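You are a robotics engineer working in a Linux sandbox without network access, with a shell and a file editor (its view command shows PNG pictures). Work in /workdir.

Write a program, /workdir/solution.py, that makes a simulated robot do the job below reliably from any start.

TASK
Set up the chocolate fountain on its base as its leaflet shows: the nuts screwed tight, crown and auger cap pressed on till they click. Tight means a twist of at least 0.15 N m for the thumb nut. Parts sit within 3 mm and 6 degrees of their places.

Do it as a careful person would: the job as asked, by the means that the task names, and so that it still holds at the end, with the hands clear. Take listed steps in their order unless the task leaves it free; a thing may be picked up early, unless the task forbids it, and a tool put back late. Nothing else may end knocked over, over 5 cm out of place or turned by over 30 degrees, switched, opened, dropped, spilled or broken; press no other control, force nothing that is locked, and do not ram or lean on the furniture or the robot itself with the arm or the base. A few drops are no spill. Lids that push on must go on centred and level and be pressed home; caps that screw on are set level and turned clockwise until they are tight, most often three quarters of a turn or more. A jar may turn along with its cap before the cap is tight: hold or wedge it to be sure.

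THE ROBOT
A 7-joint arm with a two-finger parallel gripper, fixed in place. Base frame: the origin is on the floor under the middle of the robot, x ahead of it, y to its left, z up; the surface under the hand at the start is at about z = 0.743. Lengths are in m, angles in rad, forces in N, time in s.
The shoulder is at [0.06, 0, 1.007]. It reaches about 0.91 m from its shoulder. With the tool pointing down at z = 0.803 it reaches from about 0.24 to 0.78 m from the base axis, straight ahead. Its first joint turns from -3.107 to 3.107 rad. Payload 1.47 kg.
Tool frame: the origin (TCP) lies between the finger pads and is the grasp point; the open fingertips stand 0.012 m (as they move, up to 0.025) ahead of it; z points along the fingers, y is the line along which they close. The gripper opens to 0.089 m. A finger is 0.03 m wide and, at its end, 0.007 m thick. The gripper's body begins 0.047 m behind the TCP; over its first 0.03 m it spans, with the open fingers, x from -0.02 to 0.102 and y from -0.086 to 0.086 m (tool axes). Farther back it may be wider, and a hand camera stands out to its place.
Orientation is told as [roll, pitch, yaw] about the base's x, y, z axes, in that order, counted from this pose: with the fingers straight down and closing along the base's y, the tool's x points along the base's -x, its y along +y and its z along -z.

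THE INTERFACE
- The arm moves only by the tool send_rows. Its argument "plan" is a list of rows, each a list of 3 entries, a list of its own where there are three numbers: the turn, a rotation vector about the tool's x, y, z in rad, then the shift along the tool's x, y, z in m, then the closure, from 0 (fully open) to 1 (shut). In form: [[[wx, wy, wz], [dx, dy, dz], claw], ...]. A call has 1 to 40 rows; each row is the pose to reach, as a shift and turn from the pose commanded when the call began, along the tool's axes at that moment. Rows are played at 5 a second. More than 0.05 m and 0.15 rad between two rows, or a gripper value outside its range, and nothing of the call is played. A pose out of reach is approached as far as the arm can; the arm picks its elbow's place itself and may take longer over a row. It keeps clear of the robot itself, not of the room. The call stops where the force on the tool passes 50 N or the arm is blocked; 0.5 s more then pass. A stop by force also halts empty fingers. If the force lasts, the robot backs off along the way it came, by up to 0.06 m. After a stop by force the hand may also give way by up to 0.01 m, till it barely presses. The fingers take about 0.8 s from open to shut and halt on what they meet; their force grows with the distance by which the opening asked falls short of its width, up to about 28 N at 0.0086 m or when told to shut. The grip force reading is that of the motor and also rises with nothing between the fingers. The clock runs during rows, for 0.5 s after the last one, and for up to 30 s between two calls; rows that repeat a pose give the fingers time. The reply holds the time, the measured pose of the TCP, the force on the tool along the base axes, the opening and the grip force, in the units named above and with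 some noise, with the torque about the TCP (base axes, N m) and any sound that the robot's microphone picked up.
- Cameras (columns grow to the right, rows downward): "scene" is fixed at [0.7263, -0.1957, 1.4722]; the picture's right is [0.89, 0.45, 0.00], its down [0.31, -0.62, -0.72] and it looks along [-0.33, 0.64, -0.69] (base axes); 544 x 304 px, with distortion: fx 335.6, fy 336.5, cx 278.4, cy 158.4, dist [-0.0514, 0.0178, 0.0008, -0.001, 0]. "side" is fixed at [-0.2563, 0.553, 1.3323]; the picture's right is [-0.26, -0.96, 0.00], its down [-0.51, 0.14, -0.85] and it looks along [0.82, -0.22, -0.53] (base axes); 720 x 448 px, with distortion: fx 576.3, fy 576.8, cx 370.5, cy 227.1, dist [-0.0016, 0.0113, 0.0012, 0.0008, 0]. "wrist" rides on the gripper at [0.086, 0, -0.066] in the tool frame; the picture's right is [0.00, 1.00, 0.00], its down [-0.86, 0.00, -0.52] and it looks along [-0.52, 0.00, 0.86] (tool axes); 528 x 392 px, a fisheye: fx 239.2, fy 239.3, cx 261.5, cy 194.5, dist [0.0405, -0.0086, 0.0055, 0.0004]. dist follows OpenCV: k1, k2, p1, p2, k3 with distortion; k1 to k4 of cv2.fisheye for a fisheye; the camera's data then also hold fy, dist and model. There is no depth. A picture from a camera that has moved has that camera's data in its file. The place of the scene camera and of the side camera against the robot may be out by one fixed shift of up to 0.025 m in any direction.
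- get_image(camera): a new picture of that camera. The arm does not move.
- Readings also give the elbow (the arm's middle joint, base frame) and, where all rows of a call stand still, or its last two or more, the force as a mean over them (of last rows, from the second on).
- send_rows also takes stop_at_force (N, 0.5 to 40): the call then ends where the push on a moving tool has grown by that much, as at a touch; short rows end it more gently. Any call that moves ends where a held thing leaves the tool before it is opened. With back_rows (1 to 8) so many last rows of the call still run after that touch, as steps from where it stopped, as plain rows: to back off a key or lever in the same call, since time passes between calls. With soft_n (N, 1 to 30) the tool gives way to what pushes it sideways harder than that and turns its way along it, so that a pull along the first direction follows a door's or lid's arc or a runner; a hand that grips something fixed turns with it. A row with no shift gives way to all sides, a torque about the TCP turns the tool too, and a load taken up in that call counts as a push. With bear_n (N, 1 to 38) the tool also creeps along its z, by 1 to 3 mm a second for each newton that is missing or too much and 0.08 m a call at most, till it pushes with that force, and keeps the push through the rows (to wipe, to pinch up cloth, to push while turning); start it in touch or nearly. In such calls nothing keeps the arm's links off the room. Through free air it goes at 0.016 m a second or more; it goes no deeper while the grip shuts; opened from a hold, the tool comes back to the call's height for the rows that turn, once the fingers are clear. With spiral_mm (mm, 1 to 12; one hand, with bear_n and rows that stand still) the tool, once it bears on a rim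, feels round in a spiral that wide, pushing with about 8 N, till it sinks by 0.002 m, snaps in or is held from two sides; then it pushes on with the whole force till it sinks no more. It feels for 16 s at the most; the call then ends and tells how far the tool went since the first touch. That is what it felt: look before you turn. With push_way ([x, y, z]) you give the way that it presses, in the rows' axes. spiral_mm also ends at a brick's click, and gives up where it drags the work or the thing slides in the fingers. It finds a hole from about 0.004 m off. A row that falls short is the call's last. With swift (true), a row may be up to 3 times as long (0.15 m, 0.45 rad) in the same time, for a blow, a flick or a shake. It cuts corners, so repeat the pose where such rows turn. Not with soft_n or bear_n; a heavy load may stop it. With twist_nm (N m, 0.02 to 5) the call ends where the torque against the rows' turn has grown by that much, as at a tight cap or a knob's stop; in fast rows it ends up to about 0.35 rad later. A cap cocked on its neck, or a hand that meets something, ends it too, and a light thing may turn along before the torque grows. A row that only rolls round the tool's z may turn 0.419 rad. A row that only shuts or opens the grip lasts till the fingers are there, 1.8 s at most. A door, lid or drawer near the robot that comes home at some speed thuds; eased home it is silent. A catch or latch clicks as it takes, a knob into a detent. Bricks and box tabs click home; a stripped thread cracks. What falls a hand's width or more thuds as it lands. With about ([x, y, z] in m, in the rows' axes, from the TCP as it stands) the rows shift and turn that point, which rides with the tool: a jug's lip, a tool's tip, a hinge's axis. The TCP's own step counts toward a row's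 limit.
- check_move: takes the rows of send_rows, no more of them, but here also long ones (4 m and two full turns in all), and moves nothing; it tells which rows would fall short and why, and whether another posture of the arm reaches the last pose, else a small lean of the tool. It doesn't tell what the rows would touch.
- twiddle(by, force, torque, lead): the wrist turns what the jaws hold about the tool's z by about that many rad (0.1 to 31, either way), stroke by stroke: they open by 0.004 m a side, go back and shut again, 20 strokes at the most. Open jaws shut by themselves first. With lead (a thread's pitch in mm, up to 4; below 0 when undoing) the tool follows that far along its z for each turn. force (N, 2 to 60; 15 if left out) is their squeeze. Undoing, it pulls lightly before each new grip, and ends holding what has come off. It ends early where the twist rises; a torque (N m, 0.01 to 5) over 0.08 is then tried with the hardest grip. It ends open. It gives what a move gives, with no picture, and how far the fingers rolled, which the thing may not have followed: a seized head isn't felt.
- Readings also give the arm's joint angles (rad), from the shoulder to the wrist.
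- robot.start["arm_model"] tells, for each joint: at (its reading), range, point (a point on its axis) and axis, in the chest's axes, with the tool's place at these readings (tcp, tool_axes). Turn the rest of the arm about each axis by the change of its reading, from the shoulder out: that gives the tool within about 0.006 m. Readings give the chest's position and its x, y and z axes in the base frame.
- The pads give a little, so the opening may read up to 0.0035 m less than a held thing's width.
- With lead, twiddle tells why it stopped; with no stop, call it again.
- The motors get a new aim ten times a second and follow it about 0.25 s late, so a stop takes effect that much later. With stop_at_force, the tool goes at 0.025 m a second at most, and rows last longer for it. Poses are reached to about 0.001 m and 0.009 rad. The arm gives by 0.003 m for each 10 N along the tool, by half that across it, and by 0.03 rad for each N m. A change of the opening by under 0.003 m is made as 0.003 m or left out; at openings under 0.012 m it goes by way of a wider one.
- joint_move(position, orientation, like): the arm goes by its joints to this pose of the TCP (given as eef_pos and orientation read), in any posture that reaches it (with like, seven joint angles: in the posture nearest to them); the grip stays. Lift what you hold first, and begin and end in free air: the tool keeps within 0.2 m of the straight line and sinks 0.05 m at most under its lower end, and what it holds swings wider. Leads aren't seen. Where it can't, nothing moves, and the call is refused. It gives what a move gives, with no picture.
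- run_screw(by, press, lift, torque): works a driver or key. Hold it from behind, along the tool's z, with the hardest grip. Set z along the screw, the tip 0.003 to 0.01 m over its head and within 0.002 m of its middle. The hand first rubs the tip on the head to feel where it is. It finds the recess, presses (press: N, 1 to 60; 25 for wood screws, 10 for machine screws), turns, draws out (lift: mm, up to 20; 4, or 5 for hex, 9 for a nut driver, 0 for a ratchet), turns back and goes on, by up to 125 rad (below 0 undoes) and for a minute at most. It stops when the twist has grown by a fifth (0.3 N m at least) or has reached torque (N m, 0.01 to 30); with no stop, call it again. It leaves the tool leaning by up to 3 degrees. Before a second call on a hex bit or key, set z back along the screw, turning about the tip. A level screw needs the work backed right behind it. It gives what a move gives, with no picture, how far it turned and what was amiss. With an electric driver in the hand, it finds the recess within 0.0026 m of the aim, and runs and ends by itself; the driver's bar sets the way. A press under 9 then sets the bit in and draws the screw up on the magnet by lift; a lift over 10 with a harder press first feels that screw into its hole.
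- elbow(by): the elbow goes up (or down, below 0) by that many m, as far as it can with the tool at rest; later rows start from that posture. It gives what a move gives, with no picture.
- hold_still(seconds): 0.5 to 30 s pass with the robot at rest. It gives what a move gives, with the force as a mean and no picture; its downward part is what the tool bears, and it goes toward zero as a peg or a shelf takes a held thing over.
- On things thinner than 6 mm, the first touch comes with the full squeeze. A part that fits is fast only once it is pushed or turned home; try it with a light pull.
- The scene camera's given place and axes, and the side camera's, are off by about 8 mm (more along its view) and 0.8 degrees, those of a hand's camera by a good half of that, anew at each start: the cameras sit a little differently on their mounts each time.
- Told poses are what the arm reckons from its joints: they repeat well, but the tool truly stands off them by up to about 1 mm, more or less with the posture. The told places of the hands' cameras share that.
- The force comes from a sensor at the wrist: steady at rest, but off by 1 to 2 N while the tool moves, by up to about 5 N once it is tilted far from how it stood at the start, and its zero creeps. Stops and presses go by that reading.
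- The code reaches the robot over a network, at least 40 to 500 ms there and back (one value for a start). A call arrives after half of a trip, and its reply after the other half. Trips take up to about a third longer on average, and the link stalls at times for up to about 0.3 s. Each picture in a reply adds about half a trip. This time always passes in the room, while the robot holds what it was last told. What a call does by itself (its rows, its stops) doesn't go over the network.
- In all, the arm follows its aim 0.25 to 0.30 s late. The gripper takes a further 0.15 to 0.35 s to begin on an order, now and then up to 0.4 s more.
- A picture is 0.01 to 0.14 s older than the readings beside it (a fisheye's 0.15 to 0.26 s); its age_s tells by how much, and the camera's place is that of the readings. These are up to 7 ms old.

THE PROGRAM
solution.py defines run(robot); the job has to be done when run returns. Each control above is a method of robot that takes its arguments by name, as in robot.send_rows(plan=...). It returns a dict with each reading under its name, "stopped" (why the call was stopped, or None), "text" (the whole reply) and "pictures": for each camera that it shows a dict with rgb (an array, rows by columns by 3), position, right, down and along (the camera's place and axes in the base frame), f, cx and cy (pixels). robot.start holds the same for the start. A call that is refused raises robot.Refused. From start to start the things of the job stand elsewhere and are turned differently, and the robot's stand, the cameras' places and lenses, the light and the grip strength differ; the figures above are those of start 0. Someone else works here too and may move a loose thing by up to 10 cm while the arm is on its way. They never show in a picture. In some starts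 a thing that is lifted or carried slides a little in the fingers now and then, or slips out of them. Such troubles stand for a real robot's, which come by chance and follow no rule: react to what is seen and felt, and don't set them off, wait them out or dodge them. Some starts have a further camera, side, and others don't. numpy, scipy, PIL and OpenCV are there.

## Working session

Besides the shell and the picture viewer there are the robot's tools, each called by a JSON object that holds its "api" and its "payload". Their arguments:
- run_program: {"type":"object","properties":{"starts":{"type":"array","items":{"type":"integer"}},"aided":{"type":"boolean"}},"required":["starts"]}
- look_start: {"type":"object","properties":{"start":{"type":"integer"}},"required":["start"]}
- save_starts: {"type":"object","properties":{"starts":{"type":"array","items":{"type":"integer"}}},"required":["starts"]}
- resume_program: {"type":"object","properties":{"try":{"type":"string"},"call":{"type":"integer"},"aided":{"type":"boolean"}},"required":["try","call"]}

Start 0 reads:
time_s: 0.0
eef_pos: [0.4496, 0.2732, 1.0703]
orientation: [-0.002, 0.0, 0.0]
wrist_force: [0.0, 0.0, 0.0]
torque: [0.0, 0.0, 0.0]
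gripper_width: 0.0888
grip_force: 0.1
joint angles: [0.6, -0.01, 0.012, 1.756, 0.0, 1.396, -2.529]
elbow: [0.0999, 0.0281, 1.3012]
chest position: [-0.0, 0.0, 1.007]
chest axes: [[1.0, -0.0002, 0.0], [0.0002, 1.0, 0.0], [0.0, 0.0, 1.0]]
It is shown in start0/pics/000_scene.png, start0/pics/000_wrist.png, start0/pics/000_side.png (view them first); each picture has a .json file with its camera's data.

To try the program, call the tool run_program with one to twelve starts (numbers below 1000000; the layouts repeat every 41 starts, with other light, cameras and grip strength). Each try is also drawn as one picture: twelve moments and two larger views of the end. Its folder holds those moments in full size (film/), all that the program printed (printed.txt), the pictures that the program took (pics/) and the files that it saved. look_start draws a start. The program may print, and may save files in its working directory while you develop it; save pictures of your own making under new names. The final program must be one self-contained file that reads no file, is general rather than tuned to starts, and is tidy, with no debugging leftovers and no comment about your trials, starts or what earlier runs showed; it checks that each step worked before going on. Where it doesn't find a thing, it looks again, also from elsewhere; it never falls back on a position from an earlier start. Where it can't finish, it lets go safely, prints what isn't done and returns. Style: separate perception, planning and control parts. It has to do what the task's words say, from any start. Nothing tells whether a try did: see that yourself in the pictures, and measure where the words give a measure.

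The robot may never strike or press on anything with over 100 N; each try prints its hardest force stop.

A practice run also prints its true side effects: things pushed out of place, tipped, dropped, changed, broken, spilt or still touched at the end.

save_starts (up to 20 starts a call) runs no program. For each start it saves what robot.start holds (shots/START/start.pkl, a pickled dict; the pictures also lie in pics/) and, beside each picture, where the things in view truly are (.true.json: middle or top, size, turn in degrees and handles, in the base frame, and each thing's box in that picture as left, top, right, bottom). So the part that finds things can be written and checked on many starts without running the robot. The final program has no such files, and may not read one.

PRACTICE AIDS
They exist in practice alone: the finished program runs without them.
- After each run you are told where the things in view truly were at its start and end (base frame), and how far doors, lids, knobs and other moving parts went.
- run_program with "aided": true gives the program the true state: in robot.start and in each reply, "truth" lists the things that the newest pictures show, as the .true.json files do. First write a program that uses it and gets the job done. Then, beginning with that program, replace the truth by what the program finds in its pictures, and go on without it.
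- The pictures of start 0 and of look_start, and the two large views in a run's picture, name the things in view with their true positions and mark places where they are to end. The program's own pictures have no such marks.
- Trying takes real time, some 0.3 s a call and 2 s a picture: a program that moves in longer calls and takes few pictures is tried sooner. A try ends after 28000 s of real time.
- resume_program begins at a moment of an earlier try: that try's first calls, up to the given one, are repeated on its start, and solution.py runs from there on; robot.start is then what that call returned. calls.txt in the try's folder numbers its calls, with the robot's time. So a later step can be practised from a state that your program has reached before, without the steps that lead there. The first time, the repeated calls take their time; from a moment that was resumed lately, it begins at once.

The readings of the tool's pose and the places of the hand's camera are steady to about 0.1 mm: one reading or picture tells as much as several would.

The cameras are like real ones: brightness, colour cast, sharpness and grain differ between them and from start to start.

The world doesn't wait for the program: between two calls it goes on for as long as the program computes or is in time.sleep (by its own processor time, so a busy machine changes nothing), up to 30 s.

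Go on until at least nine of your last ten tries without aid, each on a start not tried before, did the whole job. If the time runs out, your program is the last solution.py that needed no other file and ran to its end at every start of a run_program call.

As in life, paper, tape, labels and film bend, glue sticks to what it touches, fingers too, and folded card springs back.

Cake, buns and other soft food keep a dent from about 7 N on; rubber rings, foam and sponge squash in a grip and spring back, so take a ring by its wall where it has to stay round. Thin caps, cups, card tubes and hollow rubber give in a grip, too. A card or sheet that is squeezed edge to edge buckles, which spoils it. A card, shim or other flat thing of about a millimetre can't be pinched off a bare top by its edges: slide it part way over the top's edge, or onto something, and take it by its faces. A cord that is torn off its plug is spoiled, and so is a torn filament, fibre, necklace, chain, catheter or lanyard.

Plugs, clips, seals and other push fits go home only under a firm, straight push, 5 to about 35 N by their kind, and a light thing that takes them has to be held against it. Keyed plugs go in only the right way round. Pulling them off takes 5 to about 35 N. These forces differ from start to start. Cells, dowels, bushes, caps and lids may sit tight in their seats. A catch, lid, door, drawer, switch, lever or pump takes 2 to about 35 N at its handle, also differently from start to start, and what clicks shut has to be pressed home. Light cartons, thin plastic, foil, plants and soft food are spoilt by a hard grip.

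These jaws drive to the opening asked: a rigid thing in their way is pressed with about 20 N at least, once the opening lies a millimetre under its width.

```bash
cd /workdir; ls -laR . | head -50; for f in start0/pics/*.json; do echo $f; cat $f; echo; done; nproc; free -g; python3 -c "import cv2, scipy, numpy; print(cv2.__version__, scipy.__version__, numpy.__version__)"; pip list 2>/dev/null
```

```text
.:
total 16
drwxr-xr-x  4 agent agent 4096 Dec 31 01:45 .
drwxr-xr-x 22 root  root  4096 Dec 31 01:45 ..
drwxr-xr-x  2 agent agent 4096 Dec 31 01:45 pics
drwxr-xr-x  3 agent agent 4096 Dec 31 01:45 start0

./pics:
total 8
drwxr-xr-x 2 agent agent 4096 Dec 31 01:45 .
drwxr-xr-x 4 agent agent 4096 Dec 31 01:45 ..

./start0:
total 12
drwxr-xr-x 3 agent agent 4096 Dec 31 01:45 .
drwxr-xr-x 4 agent agent 4096 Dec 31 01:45 ..
drwxr-xr-x 2 agent agent 4096 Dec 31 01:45 pics

./start0/pics:
total 1196
drwxr-xr-x 2 agent agent   4096 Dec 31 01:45 .
drwxr-xr-x 3 agent agent   4096 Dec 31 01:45 ..
-rw-r--r-- 1 agent agent    276 Jan  1  1970 000_scene.json
-rw-r--r-- 1 agent agent 297001 Jan  1  1970 000_scene.png
-rw-r--r-- 1 agent agent    276 Jan  1  1970 000_side.json
-rw-r--r-- 1 agent agent 529624 Jan  1  1970 000_side.png
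-rw-r--r-- 1 agent agent    273 Jan  1  1970 000_wrist.json
-rw-r--r-- 1 agent agent 369423 Jan  1  1970 000_wrist.png
start0/pics/000_scene.json
{"position": [0.7263, -0.1957, 1.4722], "right": [0.8917, 0.4526, 0.0], "down": [0.3143, -0.6193, -0.7195], "along": [-0.3257, 0.6416, -0.6945], "f": 335.6, "cx": 278.4, "cy": 158.4, "fy": 336.5, "dist": [-0.0514, 0.0178, 0.0008, -0.001, 0], "model": "radial", "age_s": 0.035}
start0/pics/000_side.json
{"position": [-0.2563, 0.553, 1.3323], "right": [-0.2633, -0.9647, 0.0], "down": [-0.5142, 0.1403, -0.8461], "along": [0.8163, -0.2228, -0.533], "f": 576.3, "cx": 370.5, "cy": 227.1, "fy": 576.8, "dist": [-0.0016, 0.0113, 0.0012, 0.0008, 0], "model": "radial", "age_s": 0.053}
start0/pics/000_wrist.json
{"position": [0.3627, 0.2732, 1.1372], "right": [0.0013, 1.0, -0.0009], "down": [0.8561, -0.0006, 0.5168], "along": [0.5168, -0.0015, -0.8561], "f": 239.2, "cx": 261.5, "cy": 194.5, "fy": 239.3, "dist": [0.0405, -0.0086, 0.0055, 0.0004], "model": "fisheye", "age_s": 0.178}
2
               total        used        free      shared  buff/cache   available
Mem:               3           0           3           0           0           3
Swap:              0           0           0
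4.12.0 1.16.1 2.3.5
```

View /workdir/start0/pics/000_scene.png

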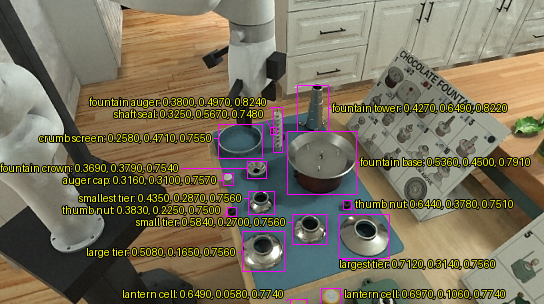

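View /workdir/start0/pics/000_wrist.png

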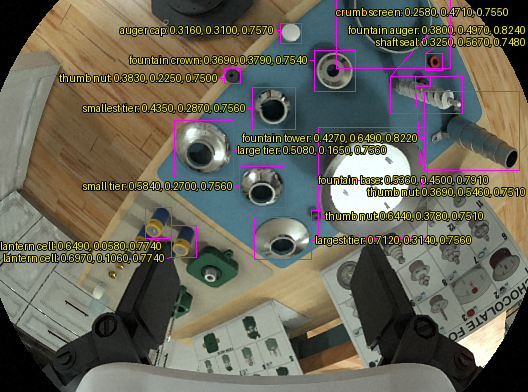

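View /workdir/start0/pics/000_side.png

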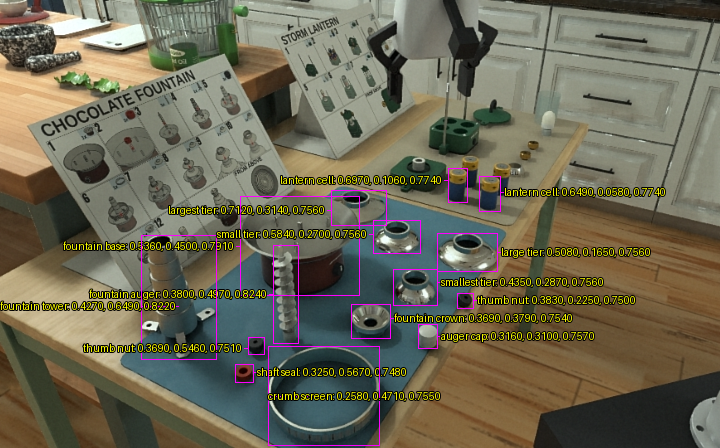

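{"api": "save_starts", "payload": {"starts": [0,1,2,3,4,5,6,7,8,9,10,11,12,13,14,15,16,17,18,19]}}

```text
shots/0: start.pkl, pics/000_scene.true.json, pics/000_wrist.true.json, pics/000_side.true.json
shots/1: start.pkl, pics/000_scene.true.json, pics/000_wrist.true.json, pics/000_side.true.json
shots/2: start.pkl, pics/000_scene.true.json, pics/000_wrist.true.json, pics/000_side.true.json
shots/3: start.pkl, pics/000_scene.true.json, pics/000_wrist.true.json, pics/000_side.true.json
shots/4: start.pkl, pics/000_scene.true.json, pics/000_wrist.true.json, pics/000_side.true.json
shots/5: start.pkl, pics/000_scene.true.json, pics/000_wrist.true.json, pics/000_side.true.json
shots/6: start.pkl, pics/000_scene.true.json, pics/000_wrist.true.json, pics/000_side.true.json
shots/7: start.pkl, pics/000_scene.true.json, pics/000_wrist.true.json, pics/000_side.true.json
shots/8: start.pkl, pics/000_scene.true.json, pics/000_wrist.true.json, pics/000_side.true.json
shots/9: start.pkl, pics/000_scene.true.json, pics/000_wrist.true.json, pics/000_side.true.json
shots/10: start.pkl, pics/000_scene.true.json, pics/000_wrist.true.json, pics/000_side.true.json
shots/11: start.pkl, pics/000_scene.true.json, pics/000_wrist.true.json, pics/000_side.true.json
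shots/12: start.pkl, pics/000_scene.true.json, pics/000_wrist.true.json, pics/000_side.true.json
shots/13: start.pkl, pics/000_scene.true.json, pics/000_wrist.true.json, pics/000_side.true.json
shots/14: start.pkl, pics/000_scene.true.json, pics/000_wrist.true.json, pics/000_side.true.json
shots/15: start.pkl, pics/000_scene.true.json, pics/000_wrist.true.json, pics/000_side.true.json
shots/16: start.pkl, pics/000_scene.true.json, pics/000_wrist.true.json, pics/000_side.true.json
shots/17: start.pkl, pics/000_scene.true.json, pics/000_wrist.true.json, pics/000_side.true.json
shots/18: start.pkl, pics/000_scene.true.json, pics/000_wrist.true.json, pics/000_side.true.json
shots/19: start.pkl, pics/000_scene.true.json, pics/000_wrist.true.json, pics/000_side.true.json
```

```bash
cd /workdir; ls -R shots/0 shots/1; cat shots/0/pics/000_scene.true.json; echo; cat shots/0/pics/000_side.true.json; python3 -c "
import pickle
s=pickle.load(open('shots/0/start.pkl','rb'))
for k,v in s.items():
    if k=='pictures':
        for c,p in v.items(): print(c,{a:(b if a!='rgb' else b.shape) for a,b in p.items()})
    else: print(k,v)
"
```

```text
shots/0:
pics
start.pkl

shots/0/pics:
000_scene.json
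000_scene.png
000_scene.true.json
000_side.json
000_side.png
000_side.true.json
000_wrist.json
000_wrist.png
000_wrist.true.json

shots/1:
pics
start.pkl

shots/1/pics:
000_scene.json
000_scene.png
000_scene.true.json
000_side.json
000_side.png
000_side.true.json
000_wrist.json
000_wrist.png
000_wrist.true.json
{"time_s": 0.0, "things": [{"name": "fountain base", "centre": [0.536, 0.45, 0.791], "size": [0.188, 0.188, 0.097], "yaw": -47.0, "tilt": 0, "foot_top_z": [0.743, 0.84], "box": [287, 131, 356, 194]}, {"name": "shaft seal", "centre": [0.325, 0.567, 0.748], "size": [0.022, 0.022, 0.01], "yaw": 16.0, "tilt": 0, "foot_top_z": [0.743, 0.753], "box": [270, 127, 276, 134]}, {"name": "fountain auger", "centre": [0.38, 0.497, 0.824], "size": [0.026, 0.026, 0.162], "yaw": -45.0, "tilt": 0, "foot_top_z": [0.743, 0.905], "box": [273, 107, 282, 152]}, {"name": "fountain tower", "centre": [0.427, 0.649, 0.822], "size": [0.107, 0.094, 0.158], "yaw": 94.0, "tilt": 0, "foot_top_z": [0.743, 0.901], "box": [297, 85, 328, 131]}, {"name": "crumb screen", "centre": [0.258, 0.471, 0.755], "size": [0.139, 0.139, 0.024], "yaw": -44.0, "tilt": 0, "foot_top_z": [0.743, 0.767], "box": [218, 124, 262, 158]}, {"name": "largest tier", "centre": [0.712, 0.314, 0.756], "size": [0.122, 0.122, 0.027], "yaw": -47.0, "tilt": 0, "foot_top_z": [0.743, 0.77], "box": [339, 214, 389, 258]}, {"name": "large tier", "centre": [0.508, 0.165, 0.756], "size": [0.104, 0.104, 0.027], "yaw": -120.0, "tilt": 0, "foot_top_z": [0.743, 0.77], "box": [242, 231, 284, 271]}, {"name": "small tier", "centre": [0.584, 0.27, 0.756], "size": [0.086, 0.086, 0.027], "yaw": -42.0, "tilt": 0, "foot_top_z": [0.743, 0.77], "box": [292, 214, 326, 244]}, {"name": "smallest tier", "centre": [0.435, 0.287, 0.756], "size": [0.07, 0.07,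 0.027], "yaw": -23.0, "tilt": 0, "foot_top_z": [0.743, 0.77], "box": [248, 191, 274, 214]}, {"name": "thumb nut", "centre": [0.369, 0.546, 0.751], "size": [0.022, 0.022, 0.016], "yaw": 115.0, "tilt": 0, "foot_top_z": [0.743, 0.759]}, {"name": "thumb nut", "centre": [0.644, 0.378, 0.751], "size": [0.022, 0.022, 0.016], "yaw": 31.0, "tilt": 0, "foot_top_z": [0.743, 0.759], "box": [343, 200, 351, 209]}, {"name": "thumb nut", "centre": [0.383, 0.225, 0.75], "size": [0.022, 0.022, 0.016], "yaw": 119.0, "tilt": 17, "foot_top_z": [0.738, 0.761], "box": [227, 207, 236, 216]}, {"name": "fountain crown", "centre": [0.369, 0.379, 0.754], "size": [0.056, 0.056, 0.022], "yaw": 96.0, "tilt": 0, "foot_top_z": [0.743, 0.765], "box": [247, 161, 266, 178]}, {"name": "auger cap", "centre": [0.316, 0.31, 0.757], "size": [0.026, 0.026, 0.028], "yaw": -53.0, "tilt": 0, "foot_top_z": [0.743, 0.771], "box": [223, 173, 233, 185]}, {"name": "lantern cell", "centre": [0.649, 0.058, 0.774], "size": [0.033, 0.033, 0.061], "yaw": -45.0, "tilt": 0, "foot_top_z": [0.743, 0.804], "box": [290, 299, 307, 322]}, {"name": "lantern cell", "centre": [0.697, 0.106, 0.774], "size": [0.033, 0.033, 0.061], "yaw": -45.0, "tilt": 0, "foot_top_z": [0.743, 0.804], "box": [321, 288, 340, 316]}]}
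{"time_s": 0.0, "things": [{"name": "fountain base", "centre": [0.536, 0.45, 0.791], "size": [0.188, 0.188, 0.097], "yaw": -47.0, "tilt": 0, "foot_top_z": [0.743, 0.84], "box": [240, 196, 359, 295]}, {"name": "shaft seal", "centre": [0.325, 0.567, 0.748], "size": [0.022, 0.022, 0.01], "yaw": 16.0, "tilt": 0, "foot_top_z": [0.743, 0.753], "box": [235, 364, 253, 382]}, {"name": "fountain auger", "centre": [0.38, 0.497, 0.824], "size": [0.026, 0.026, 0.162], "yaw": -45.0, "tilt": 0, "foot_top_z": [0.743, 0.905], "box": [273, 245, 298, 343]}, {"name": "fountain tower", "centre": [0.427, 0.649, 0.822], "size": [0.107, 0.094, 0.158], "yaw": 94.0, "tilt": 0, "foot_top_z": [0.743, 0.901], "box": [141, 235, 216, 359]}, {"name": "crumb screen", "centre": [0.258, 0.471, 0.755], "size": [0.139, 0.139, 0.024], "yaw": -44.0, "tilt": 0, "foot_top_z": [0.743, 0.767], "box": [268, 346, 379, 445]}, {"name": "largest tier", "centre": [0.712, 0.314, 0.756], "size": [0.122, 0.122, 0.027], "yaw": -47.0, "tilt": 0, "foot_top_z": [0.743, 0.77], "box": [331, 190, 386, 225]}, {"name": "large tier", "centre": [0.508, 0.165, 0.756], "size": [0.104, 0.104, 0.027], "yaw": -120.0, "tilt": 0, "foot_top_z": [0.743, 0.77], "box": [437, 233, 497, 271]}, {"name": "small tier", "centre": [0.584, 0.27, 0.756], "size": [0.086, 0.086, 0.027], "yaw": -42.0, "tilt": 0, "foot_top_z": [0.743, 0.77], "box": [373, 220, 420, 253]}, {"name": "smallest tier", "centre": [0.435, 0.287, 0.756], "size": [0.07, 0.07, 0.027], "yaw": -23.0, "tilt": 0, "foot_top_z": [0.743, 0.77], "box": [393, 269, 437, 305]}, {"name": "thumb nut", "centre": [0.369, 0.546, 0.751], "size": [0.022, 0.022, 0.016], "yaw": 115.0, "tilt": 0, "foot_top_z": [0.743, 0.759], "box": [248, 337, 264, 354]}, {"name": "thumb nut", "centre": [0.644, 0.378, 0.751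], "size": [0.022, 0.022, 0.016], "yaw": 31.0, "tilt": 0, "foot_top_z": [0.743, 0.759]}, {"name": "thumb nut", "centre": [0.383, 0.225, 0.75], "size": [0.022, 0.022, 0.016], "yaw": 119.0, "tilt": 17, "foot_top_z": [0.738, 0.761], "box": [457, 293, 473, 308]}, {"name": "fountain crown", "centre": [0.369, 0.379, 0.754], "size": [0.056, 0.056, 0.022], "yaw": 96.0, "tilt": 0, "foot_top_z": [0.743, 0.765], "box": [351, 304, 390, 338]}, {"name": "auger cap", "centre": [0.316, 0.31, 0.757], "size": [0.026, 0.026, 0.028], "yaw": -53.0, "tilt": 0, "foot_top_z": [0.743, 0.771], "box": [418, 324, 437, 348]}, {"name": "lantern cell", "centre": [0.649, 0.058, 0.774], "size": [0.033, 0.033, 0.061], "yaw": -45.0, "tilt": 0, "foot_top_z": [0.743, 0.804], "box": [479, 176, 500, 211]}, {"name": "lantern cell", "centre": [0.697, 0.106, 0.774], "size": [0.033, 0.033, 0.061], "yaw": -45.0, "tilt": 0, "foot_top_z": [0.743, 0.804], "box": [448, 168, 467, 202]}]}stopped None
text time_s: 0.0
eef_pos: [0.4496, 0.2732, 1.0703]
orientation: [-0.002, 0.0, 0.0]
wrist_force: [0.0, 0.0, 0.0]
torque: [0.0, 0.0, 0.0]
gripper_width: 0.0888
grip_force: 0.1
joint angles: [0.6, -0.01, 0.012, 1.756, 0.0, 1.396, -2.529]
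elbow: [0.0999, 0.0281, 1.3012]
chest position: [-0.0, 0.0, 1.007]
chest axes: [[1.0, -0.0002, 0.0], [0.0002, 1.0, 0.0], [0.0, 0.0, 1.0]]
time_s 0.0
eef_pos [0.4496, 0.2732, 1.0703]
orientation [-0.002, 0.0, 0.0]
wrist_force [0.0, 0.0, 0.0]
torque [0.0, 0.0, 0.0]
gripper_width 0.0888
grip_force 0.1
joint angles [0.6, -0.01, 0.012, 1.756, 0.0, 1.396, -2.529]
elbow [0.0999, 0.0281, 1.3012]
chest position [-0.0, 0.0, 1.007]
chest axes [[1.0, -0.0002, 0.0], [0.0002, 1.0, 0.0], [0.0, 0.0, 1.0]]
scene {'position': array([ 0.7263, -0.1957,  1.4722]), 'right': array([0.8917, 0.4526, 0.    ]), 'down': array([ 0.3143, -0.6193, -0.7195]), 'along': array([-0.3257,  0.6416, -0.6945]), 'f': 335.6, 'cx': 278.4, 'cy': 158.4, 'fy': 336.5, 'dist': array([-0.0514,  0.0178,  0.0008, -0.001 ,  0.    ]), 'model': 'radial', 'age_s': 0.035, 'rgb': (304, 544, 3)}
wrist {'position': array([0.3627, 0.2732, 1.1372]), 'right': array([ 1.3e-03,  1.0e+00, -9.0e-04]), 'down': array([ 8.561e-01, -6.000e-04,  5.168e-01]), 'along': array([ 0.5168, -0.0015, -0.8561]), 'f': 239.2, 'cx': 261.5, 'cy': 194.5, 'fy': 239.3, 'dist': array([ 0.0405, -0.0086,  0.0055,  0.0004]), 'model': 'fisheye', 'age_s': 0.178, 'rgb': (392, 528, 3)}
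side {'position': array([-0.2563,  0.553 ,  1.3323]), 'right': array([-0.2633, -0.9647,  0.    ]), 'down': array([-0.5142,  0.1403, -0.8461]), 'along': array([ 0.8163, -0.2228, -0.533 ]), 'f': 576.3, 'cx': 370.5, 'cy': 227.1, 'fy': 576.8, 'dist': array([-0.0016,  0.0113,  0.0012,  0.0008,  0.    ]), 'model': 'radial', 'age_s': 0.053, 'rgb': (448, 720, 3)}
arm_model {'at': [0.60022, -0.01047, 0.01187, 1.7565, -0.00052, 1.39696, -2.52881], 'range': [[-3.05433, 3.05433], [-2.02458, 2.05949], [-3.05433, 3.05433], [-0.05236, 3.15905], [-3.05433, 3.05433], [-1.65806, 3.10669], [-3.05433, 3.05433]], 'point': [[0.06, 0.0, 0.0], [0.06, 0.0, 0.0], [0.0574, -0.0017, 0.293], [0.1004, 0.0284, 0.2935], [0.3875, 0.23, 0.3101], [0.3875, 0.23, 0.3101], [0.4496, 0.2735, 0.213]], 'axis': [[0.0, 0.0, 1.0], [-0.5649, 0.8252, 0.0], [-0.0087, -0.006, 0.9999], [-0.5746, 0.8184, -0.0001], [0.8059, 0.5658, -0.1743], [-0.5747, 0.8184, -0.0007], [-0.0007, -0.0013, -1.0]], 'slides': [False, False, False, False, False, False, False], 'tcp': [0.4495, 0.2733, 0.0632], 'tool_axes': [[-1.0, 0.0005, 0.0007], [0.0005, 1.0, -0.0013], [-0.0007, -0.0013, -1.0]]}
```

{"api": "save_starts", "payload": {"starts": [20,21,22,23,24,25,26,27,28,29]}}

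```text
shots/20: start.pkl, pics/000_scene.true.json, pics/000_wrist.true.json, pics/000_side.true.json
shots/21: start.pkl, pics/000_scene.true.json, pics/000_wrist.true.json, pics/000_side.true.json
shots/22: start.pkl, pics/000_scene.true.json, pics/000_wrist.true.json, pics/000_side.true.json
shots/23: start.pkl, pics/000_scene.true.json, pics/000_wrist.true.json, pics/000_side.true.json
shots/24: start.pkl, pics/000_scene.true.json, pics/000_wrist.true.json, pics/000_side.true.json
shots/25: start.pkl, pics/000_scene.true.json, pics/000_wrist.true.json, pics/000_side.true.json
shots/26: start.pkl, pics/000_scene.true.json, pics/000_wrist.true.json, pics/000_side.true.json
shots/27: start.pkl, pics/000_scene.true.json, pics/000_wrist.true.json, pics/000_side.true.json
shots/28: start.pkl, pics/000_scene.true.json, pics/000_wrist.true.json, pics/000_side.true.json
shots/29: start.pkl, pics/000_scene.true.json, pics/000_wrist.true.json, pics/000_side.true.json
```

```bash
cd /workdir; mkdir -p tmp; cat > up.py <<'E'
import sys, cv2
# up.py src dst scale [x0 y0 x1 y1]
im=cv2.imread(sys.argv[1]); s=float(sys.argv[3])
if len(sys.argv)>4:
    x0,y0,x1,y1=map(int,sys.argv[4:8]); im=im[y0:y1,x0:x1]
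cv2.imwrite(sys.argv[2],cv2.resize(im,None,fx=s,fy=s,interpolation=cv2.INTER_CUBIC))
E
python3 up.py shots/0/pics/000_side.png tmp/a.png 4 0 40 330 320
python3 up.py shots/0/pics/000_side.png tmp/b.png 3.5 110 170 520 448
python3 - <<'E'
import json,glob
for s in range(30):
    th={}
    L=[]
    for c in ['scene','side','wrist']:
        try: d=json.load(open(f'shots/{s}/pics/000_{c}.true.json'))
        except: print(s,'no',c); continue
        for t in d['things']:
            k=(t['name'],tuple(t['centre']))
            if k not in th: th[k]=t
    print(s, len(th))
    if s<8:
      for k,t in sorted(th.items()): print('   ',t['name'],t['centre'],t['size'],t['yaw'],t['tilt'],t['foot_top_z'], {a:b for a,b in t.items() if a not in('name','centre','size','yaw','tilt','foot_top_z','box')})
E
```

```text
0 16
    auger cap [0.316, 0.31, 0.757] [0.026, 0.026, 0.028] -53.0 0 [0.743, 0.771] {}
    crumb screen [0.258, 0.471, 0.755] [0.139, 0.139, 0.024] -44.0 0 [0.743, 0.767] {}
    fountain auger [0.38, 0.497, 0.824] [0.026, 0.026, 0.162] -45.0 0 [0.743, 0.905] {}
    fountain base [0.536, 0.45, 0.791] [0.188, 0.188, 0.097] -47.0 0 [0.743, 0.84] {}
    fountain crown [0.369, 0.379, 0.754] [0.056, 0.056, 0.022] 96.0 0 [0.743, 0.765] {}
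    fountain tower [0.427, 0.649, 0.822] [0.107, 0.094, 0.158] 94.0 0 [0.743, 0.901] {}
    lantern cell [0.649, 0.058, 0.774] [0.033, 0.033, 0.061] -45.0 0 [0.743, 0.804] {}
    lantern cell [0.697, 0.106, 0.774] [0.033, 0.033, 0.061] -45.0 0 [0.743, 0.804] {}
    large tier [0.508, 0.165, 0.756] [0.104, 0.104, 0.027] -120.0 0 [0.743, 0.77] {}
    largest tier [0.712, 0.314, 0.756] [0.122, 0.122, 0.027] -47.0 0 [0.743, 0.77] {}
    shaft seal [0.325, 0.567, 0.748] [0.022, 0.022, 0.01] 16.0 0 [0.743, 0.753] {}
    small tier [0.584, 0.27, 0.756] [0.086, 0.086, 0.027] -42.0 0 [0.743, 0.77] {}
    smallest tier [0.435, 0.287, 0.756] [0.07, 0.07, 0.027] -23.0 0 [0.743, 0.77] {}
    thumb nut [0.369, 0.546, 0.751] [0.022, 0.022, 0.016] 115.0 0 [0.743, 0.759] {}
    thumb nut [0.383, 0.225, 0.75] [0.022, 0.022, 0.016] 119.0 17 [0.738, 0.761] {}
    thumb nut [0.644, 0.378, 0.751] [0.022, 0.022, 0.016] 31.0 0 [0.743, 0.759] {}
1 14
    auger cap [0.547, 0.119, 0.757] [0.026, 0.026, 0.028] -28.0 0 [0.743, 0.771] {}
    crumb screen [0.319, 0.402, 0.755] [0.139, 0.139, 0.024] -45.0 0 [0.743, 0.767] {}
    fountain auger [0.451, 0.426, 0.824] [0.026, 0.026, 0.162] -45.0 0 [0.743, 0.905] {}
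    fountain base [0.61, 0.391, 0.791] [0.188, 0.188, 0.097] -47.0 0 [0.743, 0.84] {}
    fountain crown [0.438, 0.316, 0.754] [0.056, 0.056, 0.022] 47.0 0 [0.743, 0.765] {}
    fountain tower [0.543, 0.601, 0.822] [0.107, 0.094, 0.158] -141.0 2 [0.74, 0.903] {}
    large tier [0.634, 0.078, 0.756] [0.104, 0.104, 0.027] -45.0 0 [0.743, 0.77] {}
    largest tier [0.784, 0.239, 0.756] [0.122, 0.122, 0.027] -45.0 0 [0.743, 0.77] {}
    shaft seal [0.441, 0.636, 0.748] [0.022, 0.022, 0.01] -51.0 0 [0.743, 0.753] {}
    small tier [0.655, 0.204, 0.756] [0.086, 0.086, 0.027] -45.0 0 [0.743, 0.77] {}
    smallest tier [0.552, 0.236, 0.756] [0.07, 0.07, 0.027] -49.0 0 [0.743, 0.77] {}
    thumb nut [0.459, 0.25, 0.751] [0.022, 0.022, 0.016] -1.0 0 [0.743, 0.759] {}
    thumb nut [0.499, 0.479, 0.751] [0.022, 0.022, 0.016] 37.0 0 [0.743, 0.759] {}
    thumb nut [0.594, 0.159, 0.751] [0.022, 0.022, 0.016] -149.0 0 [0.743, 0.759] {}
2 14
    auger cap [0.569, 0.147, 0.757] [0.026, 0.026, 0.028] 108.0 0 [0.743, 0.771] {}
    crumb screen [0.174, 0.41, 0.755] [0.139, 0.139, 0.024] -44.0 0 [0.743, 0.767] {}
    fountain auger [0.309, 0.426, 0.824] [0.026, 0.026, 0.162] -45.0 0 [0.743, 0.905] {}
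    fountain base [0.506, 0.427, 0.791] [0.188, 0.188, 0.097] 46.0 0 [0.743, 0.84] {}
    fountain crown [0.297, 0.347, 0.754] [0.056, 0.056, 0.022] -116.0 0 [0.743, 0.765] {}
    fountain tower [0.27, 0.51, 0.822] [0.107, 0.094, 0.158] -48.0 0 [0.743, 0.901] {}
    large tier [0.494, 0.043, 0.756] [0.104, 0.104, 0.027] 110.0 0 [0.743, 0.77] {}
    largest tier [0.666, 0.278, 0.756] [0.122, 0.122, 0.027] 93.0 0 [0.743, 0.77] {}
    shaft seal [0.415, 0.52, 0.748] [0.022, 0.022, 0.01] -90.0 0 [0.743, 0.753] {}
    small tier [0.484, 0.222, 0.756] [0.086, 0.086, 0.027] -49.0 0 [0.743, 0.77] {}
    smallest tier [0.367, 0.254, 0.756] [0.07, 0.07, 0.027] 146.0 0 [0.743, 0.77] {}
    thumb nut [0.223, 0.299, 0.751] [0.022, 0.022, 0.016] 19.0 0 [0.743, 0.759] {}
    thumb nut [0.259, 0.24, 0.751] [0.022, 0.022, 0.016] 70.0 0 [0.743, 0.759] {}
    thumb nut [0.346, 0.165, 0.751] [0.022, 0.022, 0.016] -60.0 0 [0.743, 0.759] {}
3 16
    auger cap [0.291, -0.264, 0.757] [0.026, 0.026, 0.028] -38.0 0 [0.743, 0.771] {}
    crumb screen [0.365, 0.011, 0.755] [0.139, 0.139, 0.024] -90.0 0 [0.743, 0.767] {}
    fountain auger [0.47, -0.067, 0.824] [0.026, 0.026, 0.162] -90.0 0 [0.743, 0.905] {}
    fountain base [0.55, -0.217, 0.791] [0.188, 0.188, 0.097] -90.0 0 [0.743, 0.84] {}
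    fountain crown [0.375, -0.16, 0.754] [0.056, 0.056, 0.022] -168.0 0 [0.743, 0.765] {}
    fountain tower [0.545, 0.043, 0.822] [0.107, 0.094, 0.158] 93.0 0 [0.743, 0.901] {}
    lantern cell [0.35, -0.568, 0.774] [0.033, 0.033, 0.061] -90.0 0 [0.743, 0.804] {}
    lantern cell [0.418, -0.568, 0.774] [0.033, 0.033, 0.061] -90.0 0 [0.743, 0.804] {}
    large tier [0.353, -0.443, 0.756] [0.104, 0.104, 0.027] -90.0 0 [0.743, 0.77] {}
    largest tier [0.609, -0.394, 0.756] [0.122, 0.122, 0.027] -94.0 0 [0.743, 0.77] {}
    shaft seal [0.64, 0.038, 0.748] [0.022, 0.022, 0.01] 167.0 0 [0.743, 0.753] {}
    small tier [0.48, -0.424, 0.756] [0.086, 0.086, 0.027] -91.0 0 [0.743, 0.77] {}
    smallest tier [0.368, -0.249, 0.756] [0.07, 0.07, 0.027] -98.0 0 [0.743, 0.77] {}
    thumb nut [0.278, -0.321, 0.749] [0.022, 0.022, 0.016] -161.0 14 [0.738, 0.761] {}
    thumb nut [0.423, -0.092, 0.751] [0.022, 0.022, 0.016] -72.0 0 [0.743, 0.759] {}
    thumb nut [0.588, -0.046, 0.751] [0.022, 0.022, 0.016] -136.0 0 [0.743, 0.759] {}
4 16
    auger cap [0.342, -0.087, 0.757] [0.026, 0.026, 0.028] 64.0 0 [0.743, 0.771] {}
    crumb screen [0.365, 0.111, 0.755] [0.139, 0.139, 0.024] -90.0 0 [0.743, 0.767] {}
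    fountain auger [0.47, 0.033, 0.824] [0.026, 0.026, 0.162] -90.0 0 [0.743, 0.905] {}
    fountain base [0.55, -0.107, 0.791] [0.188, 0.188, 0.097] -90.0 0 [0.743, 0.84] {}
    fountain crown [0.404, -0.009, 0.754] [0.056, 0.056, 0.022] -67.0 0 [0.743, 0.765] {}
    fountain tower [0.644, 0.137, 0.821] [0.107, 0.094, 0.158] -75.0 3 [0.74, 0.902] {}
    lantern cell [0.35, -0.468, 0.774] [0.033, 0.033, 0.061] -90.0 0 [0.743, 0.804] {}
    lantern cell [0.418, -0.468, 0.774] [0.033, 0.033, 0.061] -90.0 0 [0.743, 0.804] {}
    large tier [0.318, -0.324, 0.756] [0.104, 0.104, 0.027] 94.0 0 [0.743, 0.77] {}
    largest tier [0.573, -0.335, 0.756] [0.122, 0.122, 0.027] -90.0 0 [0.743, 0.77] {}
    shaft seal [0.505, 0.126, 0.748] [0.022, 0.022, 0.01] -178.0 0 [0.743, 0.753] {}
    small tier [0.448, -0.298, 0.756] [0.086, 0.086, 0.027] -93.0 0 [0.743, 0.77] {}
    smallest tier [0.378, -0.193, 0.756] [0.07, 0.07, 0.027] -99.0 0 [0.743, 0.77] {}
    thumb nut [0.306, -0.206, 0.751] [0.022, 0.022, 0.016] 32.0 0 [0.743, 0.759] {}
    thumb nut [0.412, -0.097, 0.751] [0.022, 0.022, 0.016] -77.0 0 [0.743, 0.759] {}
    thumb nut [0.544, 0.074, 0.751] [0.022, 0.022, 0.016] 97.0 0 [0.743, 0.759] {}
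5 14
    auger cap [0.432, 0.171, 0.757] [0.026, 0.026, 0.028] -92.0 0 [0.743, 0.771] {}
    crumb screen [0.25, 0.407, 0.755] [0.139, 0.139, 0.024] -45.0 0 [0.743, 0.767] {}
    fountain auger [0.38, 0.426, 0.824] [0.026, 0.026, 0.162] -45.0 0 [0.743, 0.905] {}
    fountain base [0.535, 0.384, 0.791] [0.188, 0.188, 0.097] -45.0 0 [0.743, 0.84] {}
    fountain crown [0.407, 0.287, 0.754] [0.056, 0.056, 0.022] 16.0 0 [0.743, 0.765] {}
    fountain tower [0.354, 0.537, 0.822] [0.107, 0.094, 0.158] -146.0 0 [0.743, 0.901] {}
    large tier [0.549, 0.042, 0.756] [0.104, 0.104, 0.027] -101.0 0 [0.743, 0.77] {}
    largest tier [0.737, 0.289, 0.756] [0.122, 0.122, 0.027] -8.0 0 [0.743, 0.77] {}
    shaft seal [0.295, 0.291, 0.748] [0.022, 0.022, 0.01] -45.0 0 [0.743, 0.753] {}
    small tier [0.584, 0.204, 0.756] [0.086, 0.086, 0.027] -45.0 0 [0.743, 0.77] {}
    smallest tier [0.477, 0.232, 0.756] [0.07, 0.07, 0.027] -45.0 0 [0.743, 0.77] {}
    thumb nut [0.346, 0.204, 0.751] [0.022, 0.022, 0.016] 144.0 0 [0.743, 0.759] {}
    thumb nut [0.464, 0.506, 0.751] [0.022, 0.022, 0.016] -120.0 0 [0.743, 0.759] {}
    thumb nut [0.655, 0.156, 0.751] [0.022, 0.022, 0.016] 119.0 0 [0.743, 0.759] {}
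6 16
    auger cap [0.382, 0.267, 0.757] [0.026, 0.026, 0.028] 86.0 0 [0.743, 0.771] {}
    crumb screen [0.282, 0.437, 0.755] [0.139, 0.139, 0.024] -41.0 0 [0.743, 0.767] {}
    fountain auger [0.415, 0.462, 0.824] [0.026, 0.026, 0.162] -45.0 0 [0.743, 0.905] {}
    fountain base [0.571, 0.419, 0.791] [0.188, 0.188, 0.097] -45.0 0 [0.743, 0.84] {}
    fountain crown [0.421, 0.332, 0.754] [0.056, 0.056, 0.022] -93.0 0 [0.743, 0.765] {}
    fountain tower [0.444, 0.638, 0.822] [0.107, 0.094, 0.158] 134.0 0 [0.743, 0.901] {}
    lantern cell [0.684, 0.022, 0.774] [0.033, 0.033, 0.061] -45.0 0 [0.743, 0.804] {}
    lantern cell [0.733, 0.071, 0.774] [0.033, 0.033, 0.061] -45.0 0 [0.743, 0.804] {}
    large tier [0.598, 0.083, 0.756] [0.104, 0.104, 0.027] 150.0 0 [0.743, 0.77] {}
    largest tier [0.769, 0.287, 0.756] [0.122, 0.122, 0.027] -145.0 0 [0.743, 0.77] {}
    shaft seal [0.373, 0.553, 0.748] [0.022, 0.022, 0.01] 122.0 0 [0.743, 0.753] {}
    small tier [0.619, 0.239, 0.756] [0.086, 0.086, 0.027] -45.0 0 [0.743, 0.77] {}
    smallest tier [0.511, 0.274, 0.756] [0.07, 0.07, 0.027] -46.0 0 [0.743, 0.77] {}
    thumb nut [0.41, 0.195, 0.75] [0.022, 0.022, 0.016] -152.0 14 [0.738, 0.761] {}
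    thumb nut [0.47, 0.498, 0.751] [0.022, 0.022, 0.016] -62.0 0 [0.743, 0.759] {}
    thumb nut [0.495, 0.188, 0.751] [0.022, 0.022, 0.016] -123.0 0 [0.743, 0.759] {}
7 14
    auger cap [0.286, -0.258, 0.757] [0.026, 0.026, 0.028] -96.0 0 [0.743, 0.771] {}
    crumb screen [0.354, 0.107, 0.755] [0.139, 0.139, 0.024] -89.0 0 [0.743, 0.767] {}
    fountain auger [0.47, 0.033, 0.824] [0.026, 0.026, 0.162] -90.0 0 [0.743, 0.905] {}
    fountain base [0.55, -0.107, 0.791] [0.188, 0.188, 0.097] -90.0 0 [0.743, 0.84] {}
    fountain crown [0.394, -0.082, 0.754] [0.056, 0.056, 0.022] -83.0 0 [0.743, 0.765] {}
    fountain tower [0.627, 0.07, 0.822] [0.107, 0.094, 0.158] -101.0 0 [0.743, 0.901] {}
    large tier [0.353, -0.343, 0.756] [0.104, 0.104, 0.027] -90.0 0 [0.743, 0.77] {}
    largest tier [0.638, -0.314, 0.756] [0.122, 0.122, 0.027] -7.0 0 [0.743, 0.77] {}
    shaft seal [0.327, -0.094, 0.748] [0.022, 0.022, 0.01] -83.0 0 [0.743, 0.753] {}
    small tier [0.488, -0.281, 0.756] [0.086, 0.086, 0.027] -160.0 0 [0.743, 0.77] {}
    smallest tier [0.356, -0.191, 0.756] [0.07, 0.07, 0.027] 10.0 0 [0.743, 0.77] {}
    thumb nut [0.427, -0.193, 0.751] [0.022, 0.022, 0.016] 62.0 0 [0.743, 0.759] {}
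    thumb nut [0.462, 0.092, 0.751] [0.022, 0.022, 0.016] -126.0 0 [0.743, 0.759] {}
    thumb nut [0.468, -0.367, 0.751] [0.022, 0.022, 0.016] -59.0 0 [0.743, 0.759] {}
8 16
9 14
10 14
11 14
12 15
13 14
14 14
15 14
16 14
17 14
18 14
19 16
20 14
21 16
22 16
23 14
24 14
25 16
26 14
27 14
28 16
29 14
```

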